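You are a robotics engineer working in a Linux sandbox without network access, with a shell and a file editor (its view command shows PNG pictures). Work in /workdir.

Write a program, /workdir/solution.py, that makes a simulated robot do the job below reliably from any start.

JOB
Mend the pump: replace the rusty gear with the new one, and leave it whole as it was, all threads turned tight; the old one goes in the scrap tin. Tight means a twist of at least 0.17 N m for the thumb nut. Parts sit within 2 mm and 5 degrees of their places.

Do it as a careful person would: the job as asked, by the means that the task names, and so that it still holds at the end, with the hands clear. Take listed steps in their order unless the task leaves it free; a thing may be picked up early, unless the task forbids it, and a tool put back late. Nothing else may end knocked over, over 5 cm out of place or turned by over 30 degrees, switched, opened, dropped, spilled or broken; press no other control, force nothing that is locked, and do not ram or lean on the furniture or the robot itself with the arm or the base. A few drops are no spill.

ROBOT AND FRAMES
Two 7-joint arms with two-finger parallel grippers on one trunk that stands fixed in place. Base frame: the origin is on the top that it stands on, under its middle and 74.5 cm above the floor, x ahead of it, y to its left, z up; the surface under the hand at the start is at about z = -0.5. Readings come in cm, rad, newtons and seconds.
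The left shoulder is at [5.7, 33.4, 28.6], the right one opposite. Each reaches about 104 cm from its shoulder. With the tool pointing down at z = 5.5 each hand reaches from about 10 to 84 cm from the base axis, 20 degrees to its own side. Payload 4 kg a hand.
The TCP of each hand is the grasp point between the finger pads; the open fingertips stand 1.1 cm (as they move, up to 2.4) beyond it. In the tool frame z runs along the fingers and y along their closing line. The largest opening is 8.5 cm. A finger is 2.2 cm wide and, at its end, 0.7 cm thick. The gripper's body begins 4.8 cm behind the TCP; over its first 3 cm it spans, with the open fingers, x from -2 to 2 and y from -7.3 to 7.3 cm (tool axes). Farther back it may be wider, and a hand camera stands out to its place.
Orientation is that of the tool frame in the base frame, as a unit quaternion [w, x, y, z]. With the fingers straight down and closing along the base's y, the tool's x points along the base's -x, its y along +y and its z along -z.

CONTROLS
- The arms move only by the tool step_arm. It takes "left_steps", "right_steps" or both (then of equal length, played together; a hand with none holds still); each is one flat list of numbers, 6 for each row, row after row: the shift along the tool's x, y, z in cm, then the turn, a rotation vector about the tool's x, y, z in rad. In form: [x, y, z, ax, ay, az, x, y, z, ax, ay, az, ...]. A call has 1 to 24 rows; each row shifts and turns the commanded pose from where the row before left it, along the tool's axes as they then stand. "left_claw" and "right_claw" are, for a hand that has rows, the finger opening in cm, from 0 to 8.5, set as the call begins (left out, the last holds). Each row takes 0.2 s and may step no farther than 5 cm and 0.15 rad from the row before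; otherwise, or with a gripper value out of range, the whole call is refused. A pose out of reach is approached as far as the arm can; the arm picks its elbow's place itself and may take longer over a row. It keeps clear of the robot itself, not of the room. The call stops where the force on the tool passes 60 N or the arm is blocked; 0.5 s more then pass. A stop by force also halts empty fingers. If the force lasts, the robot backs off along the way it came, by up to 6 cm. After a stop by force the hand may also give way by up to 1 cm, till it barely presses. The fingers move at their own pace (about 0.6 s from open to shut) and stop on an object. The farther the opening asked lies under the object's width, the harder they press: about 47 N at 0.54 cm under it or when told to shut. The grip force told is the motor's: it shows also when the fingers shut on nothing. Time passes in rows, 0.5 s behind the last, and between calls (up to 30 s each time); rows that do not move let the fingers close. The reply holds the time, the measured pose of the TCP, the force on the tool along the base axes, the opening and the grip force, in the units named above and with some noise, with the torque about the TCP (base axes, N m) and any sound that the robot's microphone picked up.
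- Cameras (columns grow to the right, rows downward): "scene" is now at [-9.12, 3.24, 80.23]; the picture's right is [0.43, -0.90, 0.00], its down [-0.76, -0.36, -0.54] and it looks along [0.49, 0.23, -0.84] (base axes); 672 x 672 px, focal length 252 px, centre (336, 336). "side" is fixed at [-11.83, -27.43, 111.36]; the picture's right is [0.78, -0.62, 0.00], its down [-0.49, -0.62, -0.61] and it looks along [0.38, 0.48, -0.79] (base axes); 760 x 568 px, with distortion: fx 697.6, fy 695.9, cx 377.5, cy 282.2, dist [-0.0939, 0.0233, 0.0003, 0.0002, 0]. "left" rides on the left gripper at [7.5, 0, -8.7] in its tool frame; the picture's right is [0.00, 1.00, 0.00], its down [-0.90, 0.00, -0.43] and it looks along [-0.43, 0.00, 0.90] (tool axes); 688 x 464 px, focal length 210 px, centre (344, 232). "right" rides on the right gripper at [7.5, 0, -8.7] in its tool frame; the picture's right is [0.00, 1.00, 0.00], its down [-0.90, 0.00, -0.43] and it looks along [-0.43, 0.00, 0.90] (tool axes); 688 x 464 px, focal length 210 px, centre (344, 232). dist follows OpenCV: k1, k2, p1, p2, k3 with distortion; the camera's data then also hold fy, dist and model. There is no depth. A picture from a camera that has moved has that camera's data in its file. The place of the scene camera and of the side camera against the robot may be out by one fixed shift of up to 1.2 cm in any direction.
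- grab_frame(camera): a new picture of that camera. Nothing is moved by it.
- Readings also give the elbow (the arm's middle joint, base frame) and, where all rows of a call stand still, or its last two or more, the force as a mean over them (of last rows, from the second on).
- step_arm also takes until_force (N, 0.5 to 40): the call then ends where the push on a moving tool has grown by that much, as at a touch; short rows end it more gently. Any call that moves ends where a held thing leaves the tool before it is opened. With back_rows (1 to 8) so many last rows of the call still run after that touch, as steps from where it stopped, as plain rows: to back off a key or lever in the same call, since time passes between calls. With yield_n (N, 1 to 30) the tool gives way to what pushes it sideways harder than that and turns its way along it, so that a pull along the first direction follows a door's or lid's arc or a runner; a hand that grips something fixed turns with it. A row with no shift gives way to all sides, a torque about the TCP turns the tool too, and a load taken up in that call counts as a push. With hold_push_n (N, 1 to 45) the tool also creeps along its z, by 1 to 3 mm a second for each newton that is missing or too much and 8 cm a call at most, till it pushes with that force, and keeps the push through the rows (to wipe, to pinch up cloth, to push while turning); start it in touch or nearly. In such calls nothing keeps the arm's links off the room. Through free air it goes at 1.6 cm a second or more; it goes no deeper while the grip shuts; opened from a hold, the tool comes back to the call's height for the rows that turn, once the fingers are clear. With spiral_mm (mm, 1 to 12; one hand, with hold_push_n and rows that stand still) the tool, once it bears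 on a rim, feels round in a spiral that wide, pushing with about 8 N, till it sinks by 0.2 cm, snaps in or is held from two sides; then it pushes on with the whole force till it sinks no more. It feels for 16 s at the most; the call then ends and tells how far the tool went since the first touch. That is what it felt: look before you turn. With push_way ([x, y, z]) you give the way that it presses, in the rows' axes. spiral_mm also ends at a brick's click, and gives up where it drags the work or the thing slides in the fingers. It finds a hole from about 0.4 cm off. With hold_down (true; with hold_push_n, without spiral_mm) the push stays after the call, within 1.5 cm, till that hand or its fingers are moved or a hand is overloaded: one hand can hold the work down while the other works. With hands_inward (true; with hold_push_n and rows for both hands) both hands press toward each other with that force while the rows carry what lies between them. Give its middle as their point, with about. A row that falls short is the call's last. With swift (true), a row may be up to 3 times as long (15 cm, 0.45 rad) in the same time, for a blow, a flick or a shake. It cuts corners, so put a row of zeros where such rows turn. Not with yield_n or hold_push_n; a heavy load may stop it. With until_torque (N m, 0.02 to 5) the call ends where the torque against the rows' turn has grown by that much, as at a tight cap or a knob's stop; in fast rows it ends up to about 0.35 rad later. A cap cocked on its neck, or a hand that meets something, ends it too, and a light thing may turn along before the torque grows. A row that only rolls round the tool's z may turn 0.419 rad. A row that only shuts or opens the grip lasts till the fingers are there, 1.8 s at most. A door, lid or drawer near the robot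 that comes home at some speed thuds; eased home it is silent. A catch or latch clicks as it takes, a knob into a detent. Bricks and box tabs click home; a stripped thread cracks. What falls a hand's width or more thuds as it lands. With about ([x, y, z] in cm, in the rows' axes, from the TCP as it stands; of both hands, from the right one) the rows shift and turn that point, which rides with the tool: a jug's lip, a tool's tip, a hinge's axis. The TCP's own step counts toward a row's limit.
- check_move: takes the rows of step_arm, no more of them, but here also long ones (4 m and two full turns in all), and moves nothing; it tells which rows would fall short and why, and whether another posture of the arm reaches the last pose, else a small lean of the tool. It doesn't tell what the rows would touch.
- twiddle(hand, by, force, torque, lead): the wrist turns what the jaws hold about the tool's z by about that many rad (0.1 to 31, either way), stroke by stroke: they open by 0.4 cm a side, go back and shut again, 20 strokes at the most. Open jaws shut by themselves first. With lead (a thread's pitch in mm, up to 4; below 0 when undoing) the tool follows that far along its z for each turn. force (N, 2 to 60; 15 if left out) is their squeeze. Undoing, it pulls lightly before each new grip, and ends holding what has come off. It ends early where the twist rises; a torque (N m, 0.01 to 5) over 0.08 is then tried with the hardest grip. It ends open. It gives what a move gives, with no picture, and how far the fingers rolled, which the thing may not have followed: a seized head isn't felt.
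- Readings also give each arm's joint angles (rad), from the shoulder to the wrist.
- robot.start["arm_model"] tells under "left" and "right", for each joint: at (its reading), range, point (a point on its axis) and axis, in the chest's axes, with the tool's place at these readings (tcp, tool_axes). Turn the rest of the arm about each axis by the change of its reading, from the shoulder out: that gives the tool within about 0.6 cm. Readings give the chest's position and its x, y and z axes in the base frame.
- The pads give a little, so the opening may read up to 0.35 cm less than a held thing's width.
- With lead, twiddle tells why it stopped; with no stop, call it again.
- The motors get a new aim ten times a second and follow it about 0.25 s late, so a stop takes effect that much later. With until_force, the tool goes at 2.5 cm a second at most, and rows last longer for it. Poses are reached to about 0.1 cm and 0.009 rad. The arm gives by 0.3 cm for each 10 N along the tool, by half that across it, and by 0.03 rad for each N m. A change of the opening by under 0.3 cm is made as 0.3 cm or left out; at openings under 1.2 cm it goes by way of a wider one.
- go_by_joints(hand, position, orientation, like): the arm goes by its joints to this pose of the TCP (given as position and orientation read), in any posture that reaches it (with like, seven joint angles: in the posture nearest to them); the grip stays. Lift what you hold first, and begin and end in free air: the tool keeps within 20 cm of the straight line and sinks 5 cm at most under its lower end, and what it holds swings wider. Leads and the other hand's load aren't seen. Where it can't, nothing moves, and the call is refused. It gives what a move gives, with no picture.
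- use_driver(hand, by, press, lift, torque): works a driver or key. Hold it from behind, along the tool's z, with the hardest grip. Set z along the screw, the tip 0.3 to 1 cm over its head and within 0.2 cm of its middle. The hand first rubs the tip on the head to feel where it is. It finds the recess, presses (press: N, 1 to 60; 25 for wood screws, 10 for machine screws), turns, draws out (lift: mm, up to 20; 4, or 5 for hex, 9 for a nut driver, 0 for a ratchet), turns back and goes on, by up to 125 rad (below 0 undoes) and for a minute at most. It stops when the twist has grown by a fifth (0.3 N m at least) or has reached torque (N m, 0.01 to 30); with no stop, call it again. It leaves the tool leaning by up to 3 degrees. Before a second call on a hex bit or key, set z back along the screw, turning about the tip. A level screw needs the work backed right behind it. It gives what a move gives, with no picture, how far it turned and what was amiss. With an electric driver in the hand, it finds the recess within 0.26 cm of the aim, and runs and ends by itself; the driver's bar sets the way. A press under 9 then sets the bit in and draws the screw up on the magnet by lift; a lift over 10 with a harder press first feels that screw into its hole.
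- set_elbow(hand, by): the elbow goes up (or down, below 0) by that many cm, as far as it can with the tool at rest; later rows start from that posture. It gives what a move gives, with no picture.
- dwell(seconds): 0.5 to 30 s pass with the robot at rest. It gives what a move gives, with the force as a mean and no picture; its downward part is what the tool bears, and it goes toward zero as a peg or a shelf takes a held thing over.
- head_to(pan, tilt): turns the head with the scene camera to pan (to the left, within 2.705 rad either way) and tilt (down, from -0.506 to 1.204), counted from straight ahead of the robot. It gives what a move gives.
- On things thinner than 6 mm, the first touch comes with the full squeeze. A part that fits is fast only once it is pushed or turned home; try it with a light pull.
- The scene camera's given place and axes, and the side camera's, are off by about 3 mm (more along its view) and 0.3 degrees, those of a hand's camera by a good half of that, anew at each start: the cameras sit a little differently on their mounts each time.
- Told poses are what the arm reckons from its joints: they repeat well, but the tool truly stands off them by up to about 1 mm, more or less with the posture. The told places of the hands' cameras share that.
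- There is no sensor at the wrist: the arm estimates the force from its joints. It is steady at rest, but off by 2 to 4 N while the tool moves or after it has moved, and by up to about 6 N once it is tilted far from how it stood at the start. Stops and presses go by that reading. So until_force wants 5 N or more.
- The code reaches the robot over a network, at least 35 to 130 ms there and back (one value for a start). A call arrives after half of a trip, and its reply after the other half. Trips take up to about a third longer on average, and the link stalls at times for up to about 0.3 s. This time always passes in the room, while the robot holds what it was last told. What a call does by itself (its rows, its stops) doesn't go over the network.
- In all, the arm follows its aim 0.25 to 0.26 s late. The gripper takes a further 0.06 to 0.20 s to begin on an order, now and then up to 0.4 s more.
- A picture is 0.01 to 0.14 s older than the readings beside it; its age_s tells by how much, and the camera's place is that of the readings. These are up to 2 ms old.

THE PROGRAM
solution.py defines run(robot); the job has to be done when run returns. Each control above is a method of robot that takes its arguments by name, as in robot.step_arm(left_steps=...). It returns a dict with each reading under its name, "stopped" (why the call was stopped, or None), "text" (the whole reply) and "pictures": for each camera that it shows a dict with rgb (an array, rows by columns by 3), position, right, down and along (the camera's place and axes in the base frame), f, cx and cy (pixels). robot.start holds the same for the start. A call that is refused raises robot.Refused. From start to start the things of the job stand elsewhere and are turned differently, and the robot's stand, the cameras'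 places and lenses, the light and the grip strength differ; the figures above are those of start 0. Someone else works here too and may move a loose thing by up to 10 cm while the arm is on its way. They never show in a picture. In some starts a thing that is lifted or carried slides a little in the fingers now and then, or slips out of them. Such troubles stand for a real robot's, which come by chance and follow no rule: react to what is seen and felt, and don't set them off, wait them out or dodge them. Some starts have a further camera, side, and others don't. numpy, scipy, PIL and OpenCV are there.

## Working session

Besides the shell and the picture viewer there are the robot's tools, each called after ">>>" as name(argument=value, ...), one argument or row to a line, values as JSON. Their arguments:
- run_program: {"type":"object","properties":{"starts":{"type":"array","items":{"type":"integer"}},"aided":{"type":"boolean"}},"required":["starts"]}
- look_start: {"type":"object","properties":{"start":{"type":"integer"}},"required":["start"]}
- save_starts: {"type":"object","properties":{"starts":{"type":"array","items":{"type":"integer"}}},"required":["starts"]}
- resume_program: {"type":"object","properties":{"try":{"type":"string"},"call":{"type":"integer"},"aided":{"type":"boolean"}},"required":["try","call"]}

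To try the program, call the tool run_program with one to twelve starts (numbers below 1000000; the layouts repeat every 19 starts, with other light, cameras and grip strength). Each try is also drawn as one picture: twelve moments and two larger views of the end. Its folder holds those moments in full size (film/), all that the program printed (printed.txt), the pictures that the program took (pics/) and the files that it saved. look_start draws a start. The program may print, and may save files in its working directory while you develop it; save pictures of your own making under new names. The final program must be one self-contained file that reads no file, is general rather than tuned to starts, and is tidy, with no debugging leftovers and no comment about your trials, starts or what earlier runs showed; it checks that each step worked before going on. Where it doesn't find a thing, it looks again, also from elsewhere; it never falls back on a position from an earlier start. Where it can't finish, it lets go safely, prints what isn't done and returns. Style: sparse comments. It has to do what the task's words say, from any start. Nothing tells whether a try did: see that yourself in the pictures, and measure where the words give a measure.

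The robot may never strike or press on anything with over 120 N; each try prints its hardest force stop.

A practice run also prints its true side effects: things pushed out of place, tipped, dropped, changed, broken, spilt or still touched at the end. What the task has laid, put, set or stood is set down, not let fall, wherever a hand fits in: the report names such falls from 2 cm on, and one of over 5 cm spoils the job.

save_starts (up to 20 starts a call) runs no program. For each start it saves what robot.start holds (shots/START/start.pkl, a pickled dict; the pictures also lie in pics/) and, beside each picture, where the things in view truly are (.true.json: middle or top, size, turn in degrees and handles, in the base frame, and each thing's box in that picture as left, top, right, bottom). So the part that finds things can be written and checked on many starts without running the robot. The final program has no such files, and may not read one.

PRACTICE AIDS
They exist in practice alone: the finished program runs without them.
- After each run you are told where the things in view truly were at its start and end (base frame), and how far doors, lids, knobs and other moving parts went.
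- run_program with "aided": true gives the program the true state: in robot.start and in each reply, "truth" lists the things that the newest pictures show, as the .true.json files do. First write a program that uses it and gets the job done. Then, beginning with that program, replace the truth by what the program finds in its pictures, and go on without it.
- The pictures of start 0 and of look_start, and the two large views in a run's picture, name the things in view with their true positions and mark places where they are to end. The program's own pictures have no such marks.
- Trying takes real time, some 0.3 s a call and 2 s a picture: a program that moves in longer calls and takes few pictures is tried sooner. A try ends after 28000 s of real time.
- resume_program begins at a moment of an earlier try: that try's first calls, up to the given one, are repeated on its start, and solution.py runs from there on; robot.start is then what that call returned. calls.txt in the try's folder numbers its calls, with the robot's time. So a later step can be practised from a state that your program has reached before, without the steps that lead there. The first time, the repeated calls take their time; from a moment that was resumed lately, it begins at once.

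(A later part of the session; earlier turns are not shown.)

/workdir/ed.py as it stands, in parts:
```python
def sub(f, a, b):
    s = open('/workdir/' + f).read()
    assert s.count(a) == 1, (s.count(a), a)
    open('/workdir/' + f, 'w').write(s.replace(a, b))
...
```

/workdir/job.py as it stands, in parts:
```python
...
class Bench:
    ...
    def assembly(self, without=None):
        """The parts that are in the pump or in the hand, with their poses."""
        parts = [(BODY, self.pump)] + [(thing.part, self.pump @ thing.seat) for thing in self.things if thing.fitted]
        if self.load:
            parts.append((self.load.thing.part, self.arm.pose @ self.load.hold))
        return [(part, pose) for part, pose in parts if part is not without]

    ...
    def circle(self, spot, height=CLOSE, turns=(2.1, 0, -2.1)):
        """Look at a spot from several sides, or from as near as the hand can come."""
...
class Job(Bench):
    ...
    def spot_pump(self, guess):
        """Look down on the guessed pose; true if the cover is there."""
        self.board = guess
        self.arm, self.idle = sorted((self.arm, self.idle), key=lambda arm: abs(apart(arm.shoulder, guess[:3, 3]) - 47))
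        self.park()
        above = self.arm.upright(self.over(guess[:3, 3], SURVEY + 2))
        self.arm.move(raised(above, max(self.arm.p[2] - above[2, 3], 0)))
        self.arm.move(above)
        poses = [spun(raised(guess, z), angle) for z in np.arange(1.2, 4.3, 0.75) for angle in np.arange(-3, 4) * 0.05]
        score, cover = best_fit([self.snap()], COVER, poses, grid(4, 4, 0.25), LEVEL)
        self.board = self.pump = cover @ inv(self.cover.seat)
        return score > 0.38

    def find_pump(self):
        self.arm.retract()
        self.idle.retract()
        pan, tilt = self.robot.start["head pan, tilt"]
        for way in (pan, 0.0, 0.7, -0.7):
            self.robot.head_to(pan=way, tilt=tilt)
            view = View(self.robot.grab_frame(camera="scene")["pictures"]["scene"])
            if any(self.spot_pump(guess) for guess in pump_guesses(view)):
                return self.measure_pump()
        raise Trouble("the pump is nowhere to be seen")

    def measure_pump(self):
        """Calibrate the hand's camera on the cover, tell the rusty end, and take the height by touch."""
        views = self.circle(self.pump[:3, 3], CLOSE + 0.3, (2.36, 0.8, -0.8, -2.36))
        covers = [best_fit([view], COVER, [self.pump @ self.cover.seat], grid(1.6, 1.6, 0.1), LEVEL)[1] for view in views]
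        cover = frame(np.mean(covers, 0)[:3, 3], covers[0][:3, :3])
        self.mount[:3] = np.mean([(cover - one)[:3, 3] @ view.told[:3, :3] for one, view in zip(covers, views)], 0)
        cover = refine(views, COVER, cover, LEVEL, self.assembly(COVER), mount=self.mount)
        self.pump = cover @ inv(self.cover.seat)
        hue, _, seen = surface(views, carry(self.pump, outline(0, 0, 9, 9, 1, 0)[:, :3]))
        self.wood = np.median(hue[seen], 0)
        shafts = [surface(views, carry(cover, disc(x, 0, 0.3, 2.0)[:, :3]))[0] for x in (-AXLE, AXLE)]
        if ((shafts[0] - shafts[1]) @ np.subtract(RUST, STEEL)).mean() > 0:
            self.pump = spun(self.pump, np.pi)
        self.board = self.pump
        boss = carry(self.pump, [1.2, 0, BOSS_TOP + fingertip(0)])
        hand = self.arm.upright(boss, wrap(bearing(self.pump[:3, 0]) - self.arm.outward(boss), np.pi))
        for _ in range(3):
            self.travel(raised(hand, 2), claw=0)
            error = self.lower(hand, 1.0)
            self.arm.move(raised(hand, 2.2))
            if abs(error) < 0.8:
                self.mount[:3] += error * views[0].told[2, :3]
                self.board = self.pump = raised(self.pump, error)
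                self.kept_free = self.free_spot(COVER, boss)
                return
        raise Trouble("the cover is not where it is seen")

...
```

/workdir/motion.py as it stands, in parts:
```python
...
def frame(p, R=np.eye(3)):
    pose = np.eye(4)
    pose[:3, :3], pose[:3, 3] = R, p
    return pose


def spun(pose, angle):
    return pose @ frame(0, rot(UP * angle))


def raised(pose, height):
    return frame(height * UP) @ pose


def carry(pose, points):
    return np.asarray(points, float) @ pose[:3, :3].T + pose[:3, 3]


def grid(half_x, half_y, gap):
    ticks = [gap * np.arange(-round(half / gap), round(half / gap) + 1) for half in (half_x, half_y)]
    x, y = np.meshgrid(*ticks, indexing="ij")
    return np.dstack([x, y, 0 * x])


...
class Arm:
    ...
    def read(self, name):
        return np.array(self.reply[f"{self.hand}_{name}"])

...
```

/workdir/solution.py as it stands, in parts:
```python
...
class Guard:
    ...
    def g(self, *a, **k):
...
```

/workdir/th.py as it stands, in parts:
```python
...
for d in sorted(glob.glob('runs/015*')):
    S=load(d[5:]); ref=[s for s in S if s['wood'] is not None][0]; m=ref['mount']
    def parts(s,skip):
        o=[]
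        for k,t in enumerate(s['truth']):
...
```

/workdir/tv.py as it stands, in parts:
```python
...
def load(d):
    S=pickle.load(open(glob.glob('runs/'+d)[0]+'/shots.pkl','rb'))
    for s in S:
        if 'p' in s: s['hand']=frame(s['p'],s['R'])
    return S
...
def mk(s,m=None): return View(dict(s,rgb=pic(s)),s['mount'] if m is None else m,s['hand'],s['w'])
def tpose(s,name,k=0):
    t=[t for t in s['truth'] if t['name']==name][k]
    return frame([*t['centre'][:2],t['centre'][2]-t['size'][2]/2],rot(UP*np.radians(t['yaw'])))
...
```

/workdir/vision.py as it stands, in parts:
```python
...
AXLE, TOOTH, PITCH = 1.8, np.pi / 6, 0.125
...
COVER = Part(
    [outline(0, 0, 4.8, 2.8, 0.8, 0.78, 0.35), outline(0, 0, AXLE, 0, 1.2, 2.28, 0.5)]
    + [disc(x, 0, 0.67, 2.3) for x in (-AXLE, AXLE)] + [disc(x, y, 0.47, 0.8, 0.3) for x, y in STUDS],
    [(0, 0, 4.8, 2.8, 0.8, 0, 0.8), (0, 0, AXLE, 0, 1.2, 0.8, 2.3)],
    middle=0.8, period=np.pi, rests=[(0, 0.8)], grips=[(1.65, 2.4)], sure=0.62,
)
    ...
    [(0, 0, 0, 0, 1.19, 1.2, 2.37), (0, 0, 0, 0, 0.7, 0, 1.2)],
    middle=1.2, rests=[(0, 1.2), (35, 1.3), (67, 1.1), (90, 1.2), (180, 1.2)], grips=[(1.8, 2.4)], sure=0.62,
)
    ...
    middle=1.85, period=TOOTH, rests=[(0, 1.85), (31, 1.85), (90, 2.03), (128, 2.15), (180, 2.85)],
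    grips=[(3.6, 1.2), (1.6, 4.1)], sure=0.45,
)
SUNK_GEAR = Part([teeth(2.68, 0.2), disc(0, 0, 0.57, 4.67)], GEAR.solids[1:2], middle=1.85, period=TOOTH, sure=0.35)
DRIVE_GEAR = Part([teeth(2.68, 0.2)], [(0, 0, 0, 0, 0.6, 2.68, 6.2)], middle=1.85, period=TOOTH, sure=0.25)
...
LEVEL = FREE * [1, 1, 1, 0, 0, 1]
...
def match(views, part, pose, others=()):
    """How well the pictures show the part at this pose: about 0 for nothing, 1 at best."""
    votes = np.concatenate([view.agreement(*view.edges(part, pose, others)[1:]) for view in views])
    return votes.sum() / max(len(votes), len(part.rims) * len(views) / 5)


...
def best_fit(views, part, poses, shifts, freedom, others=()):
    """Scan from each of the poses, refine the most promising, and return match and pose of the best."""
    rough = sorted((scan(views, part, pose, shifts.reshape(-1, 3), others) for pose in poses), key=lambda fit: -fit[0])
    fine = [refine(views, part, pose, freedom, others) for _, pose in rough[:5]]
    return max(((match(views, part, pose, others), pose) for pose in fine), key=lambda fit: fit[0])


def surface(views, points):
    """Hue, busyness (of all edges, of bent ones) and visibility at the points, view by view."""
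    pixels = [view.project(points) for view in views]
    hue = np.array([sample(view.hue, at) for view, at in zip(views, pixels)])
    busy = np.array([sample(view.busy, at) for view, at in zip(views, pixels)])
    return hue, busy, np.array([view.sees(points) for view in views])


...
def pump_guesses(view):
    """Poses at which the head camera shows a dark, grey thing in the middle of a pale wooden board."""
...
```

```bash
cd /workdir && cat dev.py off.py sm.sh lg.sh build.sh ed.py exp_drop.py tv.py
```

```text
# ---- DEV ----
import pickle, time, sys, traceback
np.set_printoptions(precision=2, suppress=True, linewidth=220)
LOG = []
class Guard:
    def __init__(s, robot, calls=2500, secs=4500):
        s._r, s._n, s._t, s.count, s.t = robot, calls, time.time() + secs, 0, 0
        s.sag = s.elb = 0
        s.start, s.Refused, s.truth = robot.start, robot.Refused, robot.start.get('truth')
    def __getattr__(s, k):
        def f(**kw):
            s.count += 1
            if s.count > s._n or time.time() > s._t: raise SystemExit('guard')
            r = getattr(s._r, k)(**kw)
            s.t = r.get('t', s.t)
            for h, y in (('left', 33.4), ('right', -33.4)):
                if h + '_elbow' in r:
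                    w = np.array(r[h + '_position']) - 31 * Rotation.from_quat(np.roll(r[h + '_orientation'], -1)).as_matrix()[:, 2]
                    s.sag = max(s.sag, abs(np.subtract(r[h + '_elbow'], [6, y, 0]) @ level(bearing(w - [6, y, 0]) + np.pi / 2)))
            s.elb += k == 'set_elbow'
            if k == 'grab_frame': s.truth = r.get('truth'); s.pic = r['pictures'][kw['camera']]
            else:
                x = [l for l in r['text'].split('\n') if not l.startswith(('left_','right_','chest','head','t:', 'every row', 'left joints', 'right joints', 'stops so far', 'hardest press'))]
                x = ' | '.join(x).replace("the force on the tool changed by as much as was asked; the commanded pose now lies on the row's line, as far along as the tool got", 'touch')
                if x: print('      !', s.count, k, x[:260])
            return r
        return f
SHOTS = []
def brief(x, job):
    if isinstance(x, np.ndarray) and x.shape == (4, 4):
        return f'<{x[:3,3]} yaw {np.degrees(bearing(x[:3,0])):.1f} tilt {np.degrees(np.arccos(np.clip(x[2,2],-1,1))):.1f}>'
    if isinstance(x, Thing): return x.name
    if isinstance(x, (list, tuple)): return '[' + ' '.join(brief(y, job) for y in x[:4]) + ']'
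    if isinstance(x, (float, np.floating)): return f'{x:.2f}'
    if isinstance(x, (View, Part)): return type(x).__name__[0]
    if callable(x): return x.__name__
    if isinstance(x, np.ndarray) and x.size > 6: return '..'
    return str(x)
def trace(name, args=True, truth=False):
    f = getattr(Job, name)
    def g(self, *a, **k):
        if name == 'bring': print('==', brief(a, self))
        r = f(self, *a, **k)
        A = self.arm; x = ''
        if name in ('stroke', 'threaded', 'lower', 'coax'):
            x = f"z {A.p[2]-self.board[2,3]:.2f} F {A.read('force')} Tz {A.read('ft_torque')[2]} w {A.width} j {A.read('joint angles')[[2,4,6]]}"
        if name in ('lower', 'coax'): x = f"d {(A.p-a[0][:3,3])[:2]} " + x
        if name in ('check_hold', 'take_up') and self.load: x = f'hold {brief(self.load.hold, self)} slid {self.load.slid}'
        if name in ('track', 'measure_pump', 'spot_pump'): x = brief(self.pump, self) + (str(self.mount) if name != 'track' else '')
        print(self.robot.count, f't{self.robot.t:.0f}', name, brief(a, self) if args else '', '->', brief(r, self), x)
        if truth and self.robot.truth:
            n = {'cover': 'pump cover'}.get(a[0].name, a[0].name) if a and isinstance(a[0], Thing) else 'pump body'
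            print('        true', [(t['centre'], t['yaw'], t['tilt']) for t in self.robot.truth if t['name'] == n])
        sys.stdout.flush()
        return r
    g.__name__ = name
    setattr(Job, name, g)
for n in 'bring stroke threaded free_spot recognise check_hold meshing'.split(): trace(n)
for n in 'lower coax choose candidates track spot_pump'.split(): trace(n, False)
for n in 'rise find measure_pump take_up'.split(): trace(n, False, True)
_snap = Job.snap
def snap(self):
    v = _snap(self)
    p = dict(self.robot.pic); p['rgb'] = cv2.imencode('.jpg', p['rgb'], [cv2.IMWRITE_JPEG_QUALITY, 97, cv2.IMWRITE_JPEG_SAMPLING_FACTOR, 0x111111])[1]
    SHOTS.append(dict(p, call=self.robot.count, hand=v.hand, w=v.opening, truth=self.robot.truth, mount=self.mount, pump=self.pump, board=self.board, wood=self.wood, load=self.load and (self.load.thing.name, self.load.hold, self.load.look), by=[f.name for f in traceback.extract_stack() if f.name != 'g'][-4:-1]))
    return v
Job.snap = snap
_run = run
def run(robot):
    out, t0 = sys.stdout, time.time()
    sys.stdout = open('log.txt', 'w')
    g = Guard(robot)
    try: globals().get('experiment', _run)(g)
    except BaseException: traceback.print_exc(file=sys.stdout)
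    finally:
        sys.stdout.close(); sys.stdout = out
        pickle.dump(SHOTS, open('shots.pkl', 'wb'))
        L = open('log.txt').read().split('\n')
        print(g.count, 'calls', g.t, 's', round(time.time() - t0), 'real;', sum(l.startswith('Once') for l in L), 'mishaps; sag', round(g.sag), g.elb, ([l for l in L if l.startswith(('Stopped', 'The pump'))] or [L[-2]])[0][:90])
exec(open('tv.py').read())
class R0:
    start=pickle.load(open('shots/0/start.pkl','rb'))
def mkjob(s):
    j=Job(R0); j.pump,j.board,j.wood,j.mount=s['pump'],s['board'],s['wood'],s['mount']
    for t in j.things: t.fitted=False
    j.drive.fitted=True
    return j
def show(fit,part): return f'{fit[0]:.2f} {part.centre(fit[1])} tilt {tl(fit[1])}'
#!/bin/bash
# sm.sh RUNPREFIX : mishaps/results per start
for d in runs/$1*; do echo "--- $d"; awk '{ if ($1 ~ /^[0-9]+$/) n=$1; else if ($1=="!") n=$2; if ($1=="Once"||$1=="Stopped:"||$1=="RESULT"||$1 ~ /Error/) print n, $0 }' $d/log.txt | sed -e 's/Once more with the //' -e 's/stopped in row [0-9]* (.* hand): //' -e 's/the force on the tool changed.*/touch/' -e 's/  */ /g' -e 's/array//g' | cut -c1-${2:-120} | uniq -f1 -c | sed 's/^ *1 //;s/^ *\([0-9]*\) /\1x /'; done
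#!/bin/bash
# lg.sh RUN FROM TO [width]
awk -v a=$2 -v b=$3 '{ if ($1 ~ /^[0-9]+$/) n=$1; else if ($1=="!") n=$2; if (n>=a && n<=b) print }' runs/$1/log.txt | grep -v -E ' (stroke|free_spot|choose) ' | sed -e 's/  */ /g' -e 's/step_arm //' -e 's/; the commanded pose is now the measured one//' | cut -c1-${4:-170}
#!/bin/bash
# build.sh [final|dev|EXP.py]
cd /workdir
case "$1" in
final) cat motion.py vision.py job.py > solution.py;;
dev) cat motion.py vision.py job.py dev.py > solution.py;;
*) cat motion.py vision.py job.py dev.py "$1" > solution.py;;
esac
python -c "import solution" && wc -l solution.py
def sub(f, a, b):
    s = open('/workdir/' + f).read()
    assert s.count(a) == 1, (s.count(a), a)
    open('/workdir/' + f, 'w').write(s.replace(a, b))
def fn(f, name, text, indent='    '):
    """replace a whole function/method"""
    import re
    s = open('/workdir/' + f).read()
    a = s.index(f'\n{indent}def {name}(') + 1
    m = re.search(r'\n\n(?=%s[^ \n]|\n?[^ \n])' % indent, s[a:])
    b = a + m.start() + 1 if m else len(s)
    text = text.strip('\n')
    open('/workdir/' + f, 'w').write(s[:a] + text + '\n' + s[b:] if text else s[:a - 1] + s[b:])
def experiment(robot):
    job = Job(robot); job.find_pump(); job.find(job.tin)
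    rng = np.random.default_rng(int(abs(job.pump[0, 3]) * 10))
    def upright(thing):
        if abs(job.load.skew) > 0.06:
            job.put_aside(thing); raise Mishap('regrip')
        job.snap()
        t = min([t for t in robot.truth if thing.name in t['name']], key=lambda t: norm(t['centre'] - job.arm.p))
        print('RESULT held', carry(inv(job.arm.pose), t['centre']), t['tilt'])
    def drop(thing, k):
        p = job.over(carry(job.board, [rng.uniform(-8, 14), rng.uniform(-7, 7), 0]), 5)
        slant = [0, 0.6, 0, 0.9][k % 4] * (thing is not job.cover)
        job.travel(job.route(frame(p, slanted(job.arm.outward(p) + rng.uniform(-1, 1), slant)))[1])
        job.arm.claw(6); job.arm.claw(0); job.snap()
        print('RESULT dropped', thing.name, 'at', carry(inv(job.board), job.arm.p), [(carry(inv(job.board), t['centre']).round(1), t['tilt']) for t in robot.truth if thing.name in t['name'] and min(norm(carry(job.pump @ n.seat, 1.3 * UP) - t['centre']) for n in job.nuts) > .4])
        try: job.check_load()
        except Mishap: pass
    for thing in (job.new, job.nuts[0]):
        try:
            for k in range(5):
                job.bring(thing, upright)
                if k < 4:
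                    try: drop(thing, k)
                    except Mishap as e: print('drop', e)
            job.bring(thing, job.put_aside)
        except Trouble as e: print('RESULT FAIL', e); job.withdraw()
    print('done')
exec(open('motion.py').read()+open('vision.py').read()+open('job.py').read())
import pickle,glob,time,sys
np.set_printoptions(precision=2,suppress=True,linewidth=200)
def load(d):
    S=pickle.load(open(glob.glob('runs/'+d)[0]+'/shots.pkl','rb'))
    for s in S:
        if 'p' in s: s['hand']=frame(s['p'],s['R'])
    return S
def pic(s): return s['rgb'] if s['rgb'].ndim==3 else cv2.imdecode(s['rgb'],1)
def mk(s,m=None): return View(dict(s,rgb=pic(s)),s['mount'] if m is None else m,s['hand'],s['w'])
def tpose(s,name,k=0):
    t=[t for t in s['truth'] if t['name']==name][k]
    return frame([*t['centre'][:2],t['centre'][2]-t['size'][2]/2],rot(UP*np.radians(t['yaw'])))
def draw(v,items,half=90,k=2.6,others=()):
    c=v.project(items[0][0].centre(items[0][1]))
    M=np.array([[k,0,k*(half-c[0])],[0,k,k*(half-c[1])]])
    im=cv2.warpAffine(np.uint8(v.rgb),M,(int(2*half*k),)*2,flags=cv2.INTER_CUBIC)
    for part,pose in items:
        for u in v.edges(part,pose,others)[1]:
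            cv2.circle(im,tuple(np.int32((M@np.r_[u,1])*16)),12,(0,255,0),-1,cv2.LINE_AA,4)
    return im
def sheet(c,n=3,f='/tmp/a.png'):
    c=c+[c[0]*0]*(-len(c)%n)
    cv2.imwrite(f,np.vstack([np.hstack(c[i:i+n]) for i in range(0,len(c),n)])[:,:,::-1])
def err(T,T0,per=360): return np.r_[T[:3,3]-T0[:3,3],wrap(np.degrees(bearing(T[:3,0])-bearing(T0[:3,0])),per)]
def tl(P): return round(np.degrees(np.arccos(np.clip(P[2,2],-1,1))),1)
if sys.argv[0]=='tv.py':   # tv.py RUN FROMCALL TOCALL
    S=[s for s in load(sys.argv[1]) if int(sys.argv[2])<=s['call']<=int(sys.argv[3])][:12]
    sheet([cv2.putText(cv2.resize(pic(s),(516,348),interpolation=cv2.INTER_AREA),f"{s['call']} {' '.join(s['by'][1:])}",(5,340),0,.6,(255,255,0),2) for s in S],3)
```

```bash
cd /workdir && python - <<'E'
from ed import *
sub('th.py',"    S=load(d[5:]); ref","    S=load(d[5:])\n    for s in S: s['truth']=[t for t in s['truth'] if 'centre' in t]\n    ref")
E
time timeout 560 python th.py
```

```text
overview 10 [0.41 0.49 0.55]
cover 34 [0.72 0.78 0.83]
nut 77 [0.67 0.79 0.86]
nonut 59 [-0.07  0.02  0.1 ]
pick pump cover 13 [0.77 0.79 0.89]
body 9 [0.76 0.82 0.84]
sunk 6 [0.41 0.54 0.72]
drive 9 [0.4  0.52 0.57]
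pick rusty gear 5 [0.32 0.39 0.45]
tin1 4 [0.83 0.85 0.89]
nosunk 3 [-0.13 -0.12 -0.09]
pick new gear 5 [0.36 0.52 0.58]
track1 17 [0.47 0.75 0.82]
pick thumb nut 21 [0.73 0.79 0.83]
real	0m24.300s
user	0m24.279s
sys	0m0.216s
```

```bash
cd /workdir && cat > th2.py <<'E'
exec(open('off.py').read())
for d in sorted(glob.glob('runs/015*')):
    S=load(d[5:]); s=S[0]; s['truth']=[t for t in s['truth'] if 'centre' in t]
    v=mk(s,np.zeros(6)); c=tpose(s,'pump cover'); g=raised(c,-3.2+0.3)
    out=[]
    for du,dv in [(1,1),(-23,0),(14,0),(-13,3),(0,18),(0,-14)]:
        guess=g@frame([du,dv,0])
        poses = [spun(raised(guess, z), angle) for z in np.arange(1.2, 4.3, 0.75) for angle in np.arange(-3, 4) * 0.05]
        out.append(best_fit([v], COVER, poses, grid(4, 4, 0.25), LEVEL)[0])
    print(d,np.array(out))
E
time timeout 560 python th2.py
```

```text
runs/015_start0 [0.53 0.45 0.18 0.23 0.28 0.15]
runs/015_start13 [0.55 0.5  0.24 0.27 0.23 0.17]
runs/015_start17 [0.43 0.34 0.26 0.24 0.31 0.12]
runs/015_start21 [0.54 0.52 0.16 0.27 0.25 0.13]
runs/015_start22 [0.53 0.5  0.19 0.23 0.13 0.11]
runs/015_start25 [0.49 0.31 0.26 0.34 0.28 0.12]
runs/015_start26 [0.5  0.28 0.17 0.27 0.33 0.11]
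runs/015_start29 [0.48 0.45 0.09 0.21 0.26 0.19]
runs/015_start5 [0.49 0.65 0.16 0.22 0.28 0.16]
runs/015_start9 [0.49 0.46 0.28 0.23 0.24 0.13]
real	0m17.612s
user	0m18.722s
sys	0m0.340s
```

```bash
cd /workdir && python - <<'E'
from ed import *
sub('vision.py',"grips=[(1.8, 2.4)], sure=0.62","grips=[(1.8, 2.4)], sure=0.45")
sub('vision.py',"(1.6, 4.1)], sure=0.45","(1.6, 4.1)], sure=0.36")
sub('vision.py',"period=TOOTH, sure=0.35)","period=TOOTH, sure=0.3)")
sub('job.py',"        return score > 0.38\n","        return score > 0.33\n")
sub('job.py',"""            if any(self.spot_pump(guess) for guess in pump_guesses(view)):
                return self.measure_pump()""","""            if any(self.spot_pump(guess) and self.calibrate() for guess in pump_guesses(view)):
                return self.measure_pump()""")
sub('job.py','''    def measure_pump(self):
        """Calibrate the hand's camera on the cover, tell the rusty end, and take the height by touch."""
        views = self.circle(''','''    def calibrate(self):
        """Find from four sides how the hand's camera sits on its mount; true if they all show the cover."""
        self.mount[:] = 0
        views = self.circle(''')
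sub('job.py','''        self.pump = cover @ inv(self.cover.seat)
        hue, _, seen = surface(views, carry(self.pump, outline''','''        self.pump = cover @ inv(self.cover.seat)
        return match(views, COVER, cover, self.assembly(COVER)) > 0.5

    def measure_pump(self):
        """Tell the pump's rusty end, and take its height by touch."""
        views, cover = self.views, self.pump @ self.cover.seat
        hue, _, seen = surface(views, carry(self.pump, outline''')
sub('dev.py',"calls=2500, secs=4500","calls=3500, secs=6000")
sub('dev.py',"'lower coax choose candidates track spot_pump'","'lower coax choose candidates track spot_pump calibrate'")
E
./build.sh dev
```

```text
1350 solution.py
```

>>> run_program(
  starts=[29,5,21,13,9,0,17,8,4,26,2,7],
  aided=true,
)

```text
start 29: the program ran to its end; ended at 1527 s after 1001 calls; force stops 0; side effects: none; picture: runs/018_start29/film.png
truly, at the start (base frame, cm): drive gear middle [46.6, 15.2, 4.5], turned -150.0 degrees; new gear middle [32.1, -0.5, 3.2], turned 64.0 degrees; pump cover middle [45.0, 14.3, 5.2], turned -150.0 degrees; thumb nut middle [47.6, 18.8, 6.1], turned -49.0 degrees; thumb nut middle [50.2, 14.4, 6.1], turned -150.0 degrees; thumb nut middle [39.8, 14.3, 6.1], turned -150.0 degrees; thumb nut middle [42.4, 9.8, 6.2], turned -106.0 degrees; rusty gear middle [43.5, 13.4, 3.7], turned -135.0 degrees; pump scrap top [66.0, 24.9, 1.3], turned -150.0 degrees; leaflet middle [57.3, -9.5, 12.6], turned -150.0 degrees; pump body middle [45.0, 14.3, 3.6], turned -150.0 degrees; pump board middle [45.3, 13.9, 0.7], turned -150.0 degrees; scrap tin middle [66.0, 24.9, 2.4], turned -150.0 degrees
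truly, at the end (base frame, cm): drive gear middle [46.6, 15.2, 4.5], turned -149.0 degrees; new gear middle [43.6, 13.4, 3.7], turned 16.0 degrees; pump cover middle [25.9, 14.1, 2.0], turned -149.0 degrees; thumb nut middle [43.9, 25.9, 2.1], turned -157.0 degrees; thumb nut middle [54.4, 7.6, 2.1], turned -29.0 degrees; thumb nut middle [35.8, 21.1, 2.1], turned 98.0 degrees; thumb nut middle [44.9, 1.7, 2.1], turned -112.0 degrees; rusty gear middle [66.0, 24.7, 3.6], turned 30.0 degrees; pump scrap top [66.1, 24.9, 1.3], turned -150.0 degrees; pump body middle [45.1, 14.3, 3.6], turned -149.0 degrees; pump board middle [45.3, 13.9, 0.7], turned -150.0 degrees; leaflet middle [57.3, -9.5, 12.6], turned -150.0 degrees
1001 calls 1526.7 s 2145 real; 8 mishaps; sag 22 15 Stopped: too many mishaps with the cover. Not done: refit the cover, refit and tighten nut

start 5: the program ran to its end; ended at 1396 s after 952 calls; force stops 0; side effects: none; picture: runs/018_start5/film.png
truly, at the start (base frame, cm): drive gear middle [23.9, -8.5, 4.3], turned -82.0 degrees; new gear middle [23.8, -23.3, 3.0], turned -171.0 degrees; pump cover middle [24.1, -10.3, 5.0], turned -82.0 degrees; thumb nut middle [20.9, -6.2, 6.1], turned -98.0 degrees; thumb nut middle [26.1, -5.4, 6.0], turned -94.0 degrees; thumb nut middle [22.2, -15.1, 5.9], turned -82.0 degrees; thumb nut middle [27.3, -14.4, 5.9], turned -82.0 degrees; rusty gear middle [24.4, -12.0, 3.5], turned -67.0 degrees; pump scrap top [22.4, 13.2, 1.1], turned -82.0 degrees; leaflet middle [50.0, -6.0, 12.4], turned -83.0 degrees; scrap tin middle [22.4, 13.2, 2.2], turned -82.0 degrees; pump body middle [24.1, -10.3, 3.4], turned -82.0 degrees; pump board middle [24.6, -10.2, 0.5], turned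 -82.0 degrees
truly, at the end (base frame, cm): drive gear middle [23.8, -8.5, 4.3], turned -82.0 degrees; new gear middle [24.3, -12.0, 3.5], turned 113.0 degrees; pump cover middle [11.5, 10.0, 1.8], turned -82.0 degrees; thumb nut middle [13.9, -11.9, 1.9], turned 142.0 degrees; thumb nut middle [21.1, 1.5, 1.9], turned -85.0 degrees; thumb nut middle [34.2, -4.4, 1.9], turned 178.0 degrees; thumb nut middle [34.9, -26.2, 1.9], turned 171.0 degrees; rusty gear middle [22.2, 13.2, 3.4], turned 123.0 degrees; pump scrap top [22.4, 13.2, 1.1], turned -82.0 degrees; scrap tin middle [22.4, 13.2, 2.2], turned -82.0 degrees; pump body middle [24.1, -10.3, 3.4], turned -82.0 degrees; pump board middle [24.6, -10.2, 0.5], turned -82.0 degrees; leaflet middle [50.0, -6.0, 12.4], turned -83.0 degrees
952 calls 1396.0 s 1747 real; 8 mishaps; sag 23 7 Stopped: too many mishaps with the cover. Not done: refit the cover, refit and tighten nut

start 21: the program ran to its end; ended at 1574 s after 1058 calls; force stops 0; side effects: none; picture: runs/018_start21/film.png
truly, at the start (base frame, cm): drive gear middle [28.0, 25.0, 4.8], turned -78.0 degrees; new gear middle [35.3, 14.5, 3.5], turned -41.0 degrees; pump cover middle [28.4, 23.2, 5.5], turned -78.0 degrees; thumb nut middle [24.9, 27.1, 6.4], turned -78.0 degrees; thumb nut middle [30.0, 28.2, 6.4], turned -78.0 degrees; thumb nut middle [26.8, 18.3, 6.5], turned -16.0 degrees; thumb nut middle [31.9, 19.4, 6.5], turned -93.0 degrees; rusty gear middle [28.8, 21.5, 4.0], turned -63.0 degrees; pump scrap top [25.0, 46.5, 1.6], turned -78.0 degrees; pump body middle [28.4, 23.2, 3.9], turned -78.0 degrees; pump board middle [28.9, 23.3, 1.0], turned -78.0 degrees; leaflet middle [54.0, 28.2, 13.0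], turned -78.0 degrees; scrap tin middle [25.0, 46.5, 2.7], turned -78.0 degrees
truly, at the end (base frame, cm): drive gear middle [28.0, 25.0, 4.8], turned -77.0 degrees; new gear middle [28.8, 21.5, 4.0], turned 118.0 degrees; pump cover middle [29.8, -6.6, 2.3], turned -78.0 degrees; thumb nut middle [26.4, 10.0, 2.4], turned 38.0 degrees; thumb nut middle [40.4, 19.9, 2.4], turned 39.0 degrees; thumb nut middle [19.5, 14.6, 2.4], turned -3.0 degrees; thumb nut middle [41.8, 14.3, 2.4], turned -103.0 degrees; rusty gear middle [25.2, 46.3, 3.8], turned 95.0 degrees; pump scrap top [25.0, 46.5, 1.6], turned -78.0 degrees; pump body middle [28.4, 23.2, 3.9], turned -78.0 degrees; pump board middle [28.9, 23.3, 1.0], turned -78.0 degrees; scrap tin middle [25.0, 46.5, 2.7], turned -78.0 degrees; leaflet middle [54.0, 28.2, 13.0], turned -78.0 degrees
1058 calls 1573.7 s 2114 real; 9 mishaps; sag 26 23 Stopped: too many mishaps with the cover. Not done: refit the cover, refit and tighten nut

start 13: the program ran to its end; ended at 1427 s after 943 calls; force stops 0; side effects: none; picture: runs/018_start13/film.png
truly, at the start (base frame, cm): drive gear middle [26.0, 26.8, 4.5], turned -85.0 degrees; new gear middle [29.4, 4.6, 3.2], turned 17.0 degrees; pump cover middle [26.1, 25.0, 5.2], turned -85.0 degrees; thumb nut middle [23.1, 29.3, 6.2], turned -150.0 degrees; thumb nut middle [28.3, 29.8, 6.3], turned -137.0 degrees; thumb nut middle [24.0, 20.3, 6.3], turned 129.0 degrees; thumb nut middle [29.1, 20.8, 6.2], turned -20.0 degrees; rusty gear middle [26.3, 23.3, 3.7], turned -70.0 degrees; pump scrap top [25.5, 48.6, 1.3], turned -85.0 degrees; leaflet middle [52.0, 27.4, 12.6], turned -85.0 degrees; pump body middle [26.1, 25.0, 3.6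], turned -85.0 degrees; pump board middle [26.6, 25.1, 0.7], turned -85.0 degrees; scrap tin middle [25.5, 48.6, 2.4], turned -85.0 degrees
truly, at the end (base frame, cm): drive gear middle [25.9, 26.8, 4.5], turned -85.0 degrees; new gear middle [26.3, 23.3, 3.7], turned 171.0 degrees; pump cover middle [30.8, -0.2, 2.0], turned -84.0 degrees; thumb nut middle [16.3, 12.8, 2.1], turned -173.0 degrees; thumb nut middle [37.8, 18.5, 2.1], turned -24.0 degrees; thumb nut middle [22.8, 12.1, 2.1], turned 18.0 degrees; thumb nut middle [37.5, 23.8, 2.1], turned 99.0 degrees; rusty gear middle [25.4, 48.2, 3.5], turned 67.0 degrees; pump scrap top [25.5, 48.6, 1.3], turned -85.0 degrees; pump body middle [26.1, 25.0, 3.6], turned -85.0 degrees; pump board middle [26.6, 25.1, 0.7], turned -85.0 degrees; leaflet middle [52.0, 27.4, 12.6], turned -85.0 degrees; scrap tin middle [25.5, 48.6, 2.4], turned -85.0 degrees
943 calls 1426.8 s 1891 real; 8 mishaps; sag 18 19 Stopped: too many mishaps with the cover. Not done: refit the cover, refit and tighten nut

start 9: the program ran to its end; ended at 1480 s after 948 calls; force stops 0; side effects: none; picture: runs/018_start9/film.png
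truly, at the start (base frame, cm): drive gear middle [45.1, 4.2, 4.6], turned -167.0 degrees; new gear middle [34.8, -1.1, 3.4], turned 23.0 degrees; pump cover middle [43.4, 3.7, 5.4], turned -167.0 degrees; thumb nut middle [47.2, 7.3, 6.4], turned -66.0 degrees; thumb nut middle [48.4, 2.3, 6.4], turned -176.0 degrees; thumb nut middle [38.4, 5.2, 6.2], turned -167.0 degrees; thumb nut middle [39.6, 0.2, 6.4], turned -118.0 degrees; rusty gear middle [41.6, 3.3, 3.9], turned -152.0 degrees; pump scrap top [66.6, 7.7, 1.4], turned -167.0 degrees; leaflet middle [47.2, -22.2, 12.8], turned -167.0 degrees; pump body middle [43.4, 3.7, 3.8], turned -167.0 degrees; pump board middle [43.5, 3.2, 0.9], turned -167.0 degrees; scrap tin middle [66.6, 7.7, 2.5], turned -167.0 degrees
truly, at the end (base frame, cm): drive gear middle [45.1, 4.1, 4.6], turned -167.0 degrees; new gear middle [41.6, 3.3, 3.9], turned -151.0 degrees; pump cover middle [22.7, 8.6, 2.2], turned -166.0 degrees; thumb nut middle [45.3, 15.0, 2.2], turned 63.0 degrees; thumb nut middle [51.2, -5.2, 2.2], turned -179.0 degrees; thumb nut middle [36.5, 12.9, 2.2], turned 93.0 degrees; thumb nut middle [39.1, -8.4, 2.2], turned -8.0 degrees; rusty gear middle [66.6, 7.7, 3.8], turned 97.0 degrees; pump scrap top [66.6, 7.7, 1.4], turned -167.0 degrees; pump body middle [43.4, 3.7, 3.8], turned -166.0 degrees; pump board middle [43.5, 3.2, 0.9], turned -167.0 degrees; leaflet middle [47.2, -22.2, 12.8], turned -167.0 degrees
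948 calls 1479.8 s 2042 real; 8 mishaps; sag 17 18 Stopped: too many mishaps with the cover. Not done: refit the cover, refit and tighten nut

start 0: the program ran to its end; ended at 1458 s after 992 calls; force stops 0; side effects: none; picture: runs/018_start0/film.png
truly, at the start (base frame, cm): drive gear middle [29.2, 22.4, 4.6], turned -93.0 degrees; new gear middle [28.6, 2.7, 3.4], turned 55.0 degrees; pump cover middle [29.1, 20.6, 5.4], turned -93.0 degrees; thumb nut middle [26.7, 25.2, 6.2], turned -93.0 degrees; thumb nut middle [31.9, 25.0, 6.4], turned -10.0 degrees; thumb nut middle [26.3, 16.2, 6.2], turned -93.0 degrees; thumb nut middle [31.5, 16.0, 6.4], turned 98.0 degrees; rusty gear middle [29.0, 18.8, 3.9], turned -78.0 degrees; pump scrap top [31.7, 44.0, 1.4], turned -93.0 degrees; leaflet middle [55.1, 19.4, 12.8], turned -93.0 degrees; pump body middle [29.1, 20.6, 3.8], turned -93.0 degrees; pump board middle [29.6, 20.6, 0.9], turned -93.0 degrees; scrap tin middle [31.7, 44.0, 2.5], turned -93.0 degrees
truly, at the end (base frame, cm): drive gear middle [29.2, 22.4, 4.6], turned -92.0 degrees; new gear middle [29.0, 18.8, 3.9], turned -167.0 degrees; pump cover middle [37.5, -3.5, 2.2], turned -93.0 degrees; thumb nut middle [23.6, 8.5, 2.2], turned 24.0 degrees; thumb nut middle [40.0, 18.6, 2.2], turned -9.0 degrees; thumb nut middle [18.3, 14.0, 2.2], turned 162.0 degrees; thumb nut middle [39.2, 11.8, 2.2], turned -140.0 degrees; rusty gear middle [31.6, 43.6, 3.7], turned 77.0 degrees; pump scrap top [31.7, 44.0, 1.4], turned -93.0 degrees; leaflet middle [55.1, 19.4, 12.8], turned -93.0 degrees; pump body middle [29.1, 20.6, 3.8], turned -92.0 degrees; pump board middle [29.6, 20.6, 0.9], turned -93.0 degrees; scrap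 tin middle [31.7, 44.0, 2.5], turned -93.0 degrees
992 calls 1457.5 s 1971 real; 9 mishaps; sag 23 16 Stopped: too many mishaps with the cover. Not done: refit the cover, refit and tighten nut

start 17: the program ran to its end; ended at 1570 s after 1045 calls; force stops 0; side effects: none; picture: runs/018_start17/film.png
truly, at the start (base frame, cm): drive gear middle [32.5, 7.8, 4.3], turned -130.0 degrees; new gear middle [19.9, -7.3, 3.0], turned 70.0 degrees; pump cover middle [31.4, 6.4, 5.0], turned -130.0 degrees; thumb nut middle [32.2, 11.6, 5.9], turned -130.0 degrees; thumb nut middle [36.2, 8.3, 6.0], turned -174.0 degrees; thumb nut middle [26.5, 4.6, 5.9], turned -130.0 degrees; thumb nut middle [30.5, 1.3, 6.0], turned -89.0 degrees; rusty gear middle [30.2, 5.1, 3.5], turned -115.0 degrees; pump scrap top [47.5, 23.6, 1.1], turned -130.0 degrees; leaflet middle [51.4, -10.1, 12.5], turned -130.0 degrees; pump body middle [31.4, 6.4, 3.4], turned -130.0 degrees; pump board middle [31.8, 6.1, 0.5], turned -130.0 degrees; scrap tin middle [47.5, 23.6, 2.2], turned -130.0 degrees
truly, at the end (base frame, cm): drive gear middle [32.5, 7.8, 4.3], turned -129.0 degrees; new gear middle [30.2, 5.1, 3.5], turned -85.0 degrees; pump cover middle [33.6, 24.0, 1.8], turned -130.0 degrees; thumb nut middle [26.1, 16.5, 1.9], turned 120.0 degrees; thumb nut middle [42.5, 3.5, 1.9], turned -176.0 degrees; thumb nut middle [20.4, 9.6, 1.9], turned 118.0 degrees; thumb nut middle [36.8, -3.9, 1.9], turned -92.0 degrees; rusty gear middle [47.7, 23.6, 3.4], turned 83.0 degrees; pump scrap top [47.5, 23.6, 1.1], turned -130.0 degrees; pump body middle [31.3, 6.4, 3.4], turned -129.0 degrees; scrap tin middle [47.5, 23.6, 2.2], turned -130.0 degrees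; pump board middle [31.8, 6.1, 0.5], turned -130.0 degrees; leaflet middle [51.4, -10.1, 12.5], turned -130.0 degrees
1045 calls 1569.9 s 2099 real; 10 mishaps; sag 16 8 Stopped: too many mishaps with the cover. Not done: refit the cover, refit and tighten nut

start 8: the program ran to its end; ended at 1518 s after 1009 calls; force stops 0; side effects: none; picture: runs/018_start8/film.png
truly, at the start (base frame, cm): drive gear middle [34.1, 8.8, 4.6], turned -125.0 degrees; new gear middle [24.0, -13.6, 3.3], turned -69.0 degrees; pump cover middle [33.1, 7.3, 5.3], turned -125.0 degrees; thumb nut middle [33.6, 12.5, 6.3], turned 149.0 degrees; thumb nut middle [37.8, 9.5, 6.3], turned -170.0 degrees; thumb nut middle [28.4, 5.1, 6.2], turned -125.0 degrees; thumb nut middle [32.6, 2.1, 6.3], turned -26.0 degrees; rusty gear middle [32.0, 5.8, 3.8], turned -110.0 degrees; pump scrap top [47.9, 25.6, 1.4], turned -125.0 degrees; leaflet middle [54.3, -7.7, 12.7], turned -125.0 degrees; pump body middle [33.1, 7.3, 3.7], turned -125.0 degrees; scrap tin middle [47.9, 25.6, 2.5], turned -125.0 degrees; pump board middle [33.5, 7.0, 0.8], turned -125.0 degrees
truly, at the end (base frame, cm): drive gear middle [34.1, 8.8, 4.6], turned -125.0 degrees; new gear middle [32.0, 5.8, 3.8], turned -49.0 degrees; pump cover middle [15.5, -2.7, 2.1], turned -125.0 degrees; thumb nut middle [27.0, 17.1, 2.2], turned 157.0 degrees; thumb nut middle [44.3, 5.1, 2.2], turned -170.0 degrees; thumb nut middle [22.3, 9.8, 2.2], turned 138.0 degrees; thumb nut middle [38.9, -2.6, 2.2], turned -26.0 degrees; rusty gear middle [48.5, 25.8, 3.7], turned 150.0 degrees; pump scrap top [47.9, 25.6, 1.4], turned -125.0 degrees; pump body middle [33.1, 7.3, 3.7], turned -125.0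 degrees; pump board middle [33.5, 7.0, 0.8], turned -125.0 degrees; leaflet middle [54.3, -7.7, 12.7], turned -125.0 degrees; scrap tin middle [47.9, 25.6, 2.5], turned -125.0 degrees
1009 calls 1517.6 s 2119 real; 9 mishaps; sag 20 7 Stopped: too many mishaps with the cover. Not done: refit the cover, refit and tighten nut

start 4: the program ran to its end; ended at 1527 s after 1028 calls; force stops 0; side effects: none; picture: runs/018_start4/film.png
truly, at the start (base frame, cm): drive gear middle [39.2, -14.5, 4.8], turned -36.0 degrees; new gear middle [55.6, -30.1, 3.5], turned -88.0 degrees; pump cover middle [40.6, -15.6, 5.5], turned -36.0 degrees; thumb nut middle [35.5, -15.0, 6.6], turned -48.0 degrees; thumb nut middle [38.5, -10.8, 6.5], turned -11.0 degrees; thumb nut middle [42.7, -20.3, 6.4], turned -36.0 degrees; thumb nut middle [45.8, -16.1, 6.4], turned 155.0 degrees; rusty gear middle [42.1, -16.6, 4.0], turned -21.0 degrees; pump scrap top [22.5, -0.5, 1.6], turned -36.0 degrees; leaflet middle [56.0, 5.4, 12.9], turned -36.0 degrees; pump body middle [40.6, -15.6, 3.9], turned -36.0 degrees; pump board middle [40.9, -15.2, 1.0], turned -36.0 degrees; scrap tin middle [22.5, -0.5, 2.7], turned -36.0 degrees
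truly, at the end (base frame, cm): drive gear middle [39.1, -14.6, 4.8], turned -37.0 degrees; new gear middle [42.1, -16.7, 4.0], turned -18.0 degrees; pump cover middle [65.1, -21.7, 2.3], turned -36.0 degrees; thumb nut middle [29.5, -10.5, 2.4], turned -149.0 degrees; thumb nut middle [42.9, -4.3, 2.4], turned 112.0 degrees; thumb nut middle [45.4, -32.7, 2.4], turned -145.0 degrees; thumb nut middle [50.6, -9.6, 2.4], turned 169.0 degrees; rusty gear middle [22.5, -0.6, 3.9], turned -121.0 degrees; pump scrap top [22.5, -0.5, 1.6], turned -36.0 degrees; leaflet middle [56.0, 5.4, 12.9], turned -36.0 degrees; pump body middle [40.6, -15.6, 3.9], turned -36.0 degrees; pump board middle [40.9, -15.2, 1.0], turned -36.0 degrees; scrap tin middle [22.5, -0.5, 2.7], turned -36.0 degrees
1028 calls 1526.7 s 2072 real; 10 mishaps; sag 22 50 Stopped: too many mishaps with the cover. Not done: refit the cover, refit and tighten nut

start 26: the program ran to its end; ended at 1531 s after 1004 calls; force stops 0; side effects: none; picture: runs/018_start26/film.png
truly, at the start (base frame, cm): drive gear middle [48.2, -4.5, 4.1], turned -13.0 degrees; new gear middle [66.5, 2.8, 2.9], turned 89.0 degrees; pump cover middle [50.0, -4.9, 4.9], turned -13.0 degrees; thumb nut middle [45.0, -6.4, 5.7], turned -13.0 degrees; thumb nut middle [46.2, -1.3, 5.7], turned -13.0 degrees; thumb nut middle [53.8, -8.4, 5.7], turned -13.0 degrees; thumb nut middle [54.9, -3.3, 5.9], turned 167.0 degrees; rusty gear middle [51.7, -5.3, 3.4], turned 2.0 degrees; pump scrap top [27.4, 1.9, 0.9], turned -13.0 degrees; leaflet middle [55.8, 20.4, 12.3], turned -13.0 degrees; pump body middle [50.0, -4.9, 3.3], turned -13.0 degrees; scrap tin middle [27.4, 1.9, 2.0], turned -13.0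 degrees; pump board middle [50.1, -4.4, 0.4], turned -13.0 degrees
truly, at the end (base frame, cm): drive gear middle [48.3, -4.5, 4.1], turned -13.0 degrees; new gear middle [51.8, -5.3, 3.4], turned 152.0 degrees; pump cover middle [68.5, -18.9, 1.7], turned -13.0 degrees; thumb nut middle [43.2, -14.1, 1.7], turned -129.0 degrees; thumb nut middle [45.5, 7.2, 1.7], turned -117.0 degrees; thumb nut middle [51.9, -16.1, 1.7], turned -169.0 degrees; thumb nut middle [57.8, 4.3, 1.7], turned -68.0 degrees; rusty gear middle [27.4, 2.1, 3.3], turned 148.0 degrees; pump scrap top [27.4, 1.9, 0.9], turned -13.0 degrees; pump body middle [50.0, -4.9, 3.3], turned -13.0 degrees; pump board middle [50.1, -4.4, 0.4], turned -13.0 degrees; leaflet middle [55.8, 20.4, 12.3], turned -13.0 degrees; scrap tin middle [27.4, 1.9, 2.0], turned -13.0 degrees
1004 calls 1530.5 s 2032 real; 9 mishaps; sag 16 23 Stopped: too many mishaps with the cover. Not done: refit the cover, refit and tighten nut

start 2: the program ran to its end; ended at 1533 s after 1048 calls; force stops 0; side effects: none; picture: runs/018_start2/film.png
truly, at the start (base frame, cm): drive gear middle [28.1, 25.0, 4.8], turned -78.0 degrees; new gear middle [35.3, 14.5, 3.5], turned -41.0 degrees; pump cover middle [28.4, 23.2, 5.5], turned -78.0 degrees; thumb nut middle [24.9, 27.1, 6.4], turned -78.0 degrees; thumb nut middle [30.0, 28.2, 6.4], turned -78.0 degrees; thumb nut middle [26.8, 18.3, 6.5], turned -16.0 degrees; thumb nut middle [31.9, 19.4, 6.5], turned -93.0 degrees; rusty gear middle [28.8, 21.4, 4.0], turned -63.0 degrees; pump scrap top [25.0, 46.5, 1.6], turned -78.0 degrees; leaflet middle [54.0, 28.2, 13.0], turned -78.0 degrees; scrap tin middle [25.0, 46.5, 2.7], turned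 -78.0 degrees; pump body middle [28.4, 23.2, 3.9], turned -78.0 degrees; pump board middle [28.9, 23.3, 1.0], turned -78.0 degrees
truly, at the end (base frame, cm): drive gear middle [28.1, 25.0, 4.8], turned -78.0 degrees; new gear middle [28.9, 21.5, 4.0], turned 27.0 degrees; pump cover middle [41.3, -4.2, 2.3], turned -78.0 degrees; thumb nut middle [21.5, 7.6, 2.4], turned 51.0 degrees; thumb nut middle [40.4, 19.7, 2.4], turned 38.0 degrees; thumb nut middle [19.5, 14.6, 2.4], turned 117.0 degrees; thumb nut middle [26.9, 10.8, 2.4], turned 37.0 degrees; rusty gear middle [25.5, 46.3, 3.8], turned -115.0 degrees; pump scrap top [25.0, 46.5, 1.6], turned -78.0 degrees; pump body middle [28.5, 23.3, 3.9], turned -78.0 degrees; leaflet middle [54.0, 28.2, 13.0], turned -78.0 degrees; pump board middle [28.9, 23.3, 1.0], turned -78.0 degrees; scrap tin middle [25.0, 46.5, 2.7], turned -78.0 degrees
1048 calls 1533.1 s 2219 real; 11 mishaps; sag 27 14 Stopped: too many mishaps with the cover. Not done: refit the cover, refit and tighten nut

start 7: the program ran to its end; ended at 1547 s after 1039 calls; force stops 0; side effects: none; picture: runs/018_start7/film.png
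truly, at the start (base frame, cm): drive gear middle [48.2, -4.5, 4.1], turned -13.0 degrees; new gear middle [66.5, 2.8, 2.9], turned 89.0 degrees; pump cover middle [50.0, -4.9, 4.9], turned -13.0 degrees; thumb nut middle [45.0, -6.4, 5.7], turned -13.0 degrees; thumb nut middle [46.2, -1.3, 5.7], turned -13.0 degrees; thumb nut middle [53.8, -8.4, 5.7], turned -13.0 degrees; thumb nut middle [54.9, -3.3, 5.9], turned 167.0 degrees; rusty gear middle [51.7, -5.3, 3.4], turned 2.0 degrees; pump scrap top [27.4, 1.9, 0.9], turned -13.0 degrees; leaflet middle [55.8, 20.4, 12.3], turned -13.0 degrees; pump body middle [50.0, -4.9, 3.3], turned -13.0 degrees; pump board middle [50.1, -4.4, 0.4], turned -13.0 degrees; scrap tin middle [27.4, 1.9, 2.0], turned -13.0 degrees
truly, at the end (base frame, cm): drive gear middle [48.2, -4.5, 4.1], turned -14.0 degrees; new gear middle [51.8, -5.3, 3.4], turned -58.0 degrees; pump cover middle [68.0, -18.8, 1.7], turned -13.0 degrees; thumb nut middle [43.2, -14.2, 1.7], turned 96.0 degrees; thumb nut middle [45.9, 7.4, 1.7], turned -118.0 degrees; thumb nut middle [52.2, -16.2, 1.7], turned -167.0 degrees; thumb nut middle [57.5, 4.4, 1.7], turned -69.0 degrees; rusty gear middle [27.4, 1.9, 3.3], turned 146.0 degrees; pump scrap top [27.4, 1.9, 0.9], turned -13.0 degrees; pump body middle [50.0, -4.9, 3.3], turned -13.0 degrees; pump board middle [50.1, -4.4, 0.4], turned -13.0 degrees; leaflet middle [55.8, 20.4, 12.3], turned -13.0 degrees; scrap tin middle [27.4, 1.9, 2.0], turned -13.0 degrees
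1039 calls 1546.9 s 2093 real; 10 mishaps; sag 18 20 Stopped: too many mishaps with the cover. Not done: refit the cover, refit and tighten nut
```

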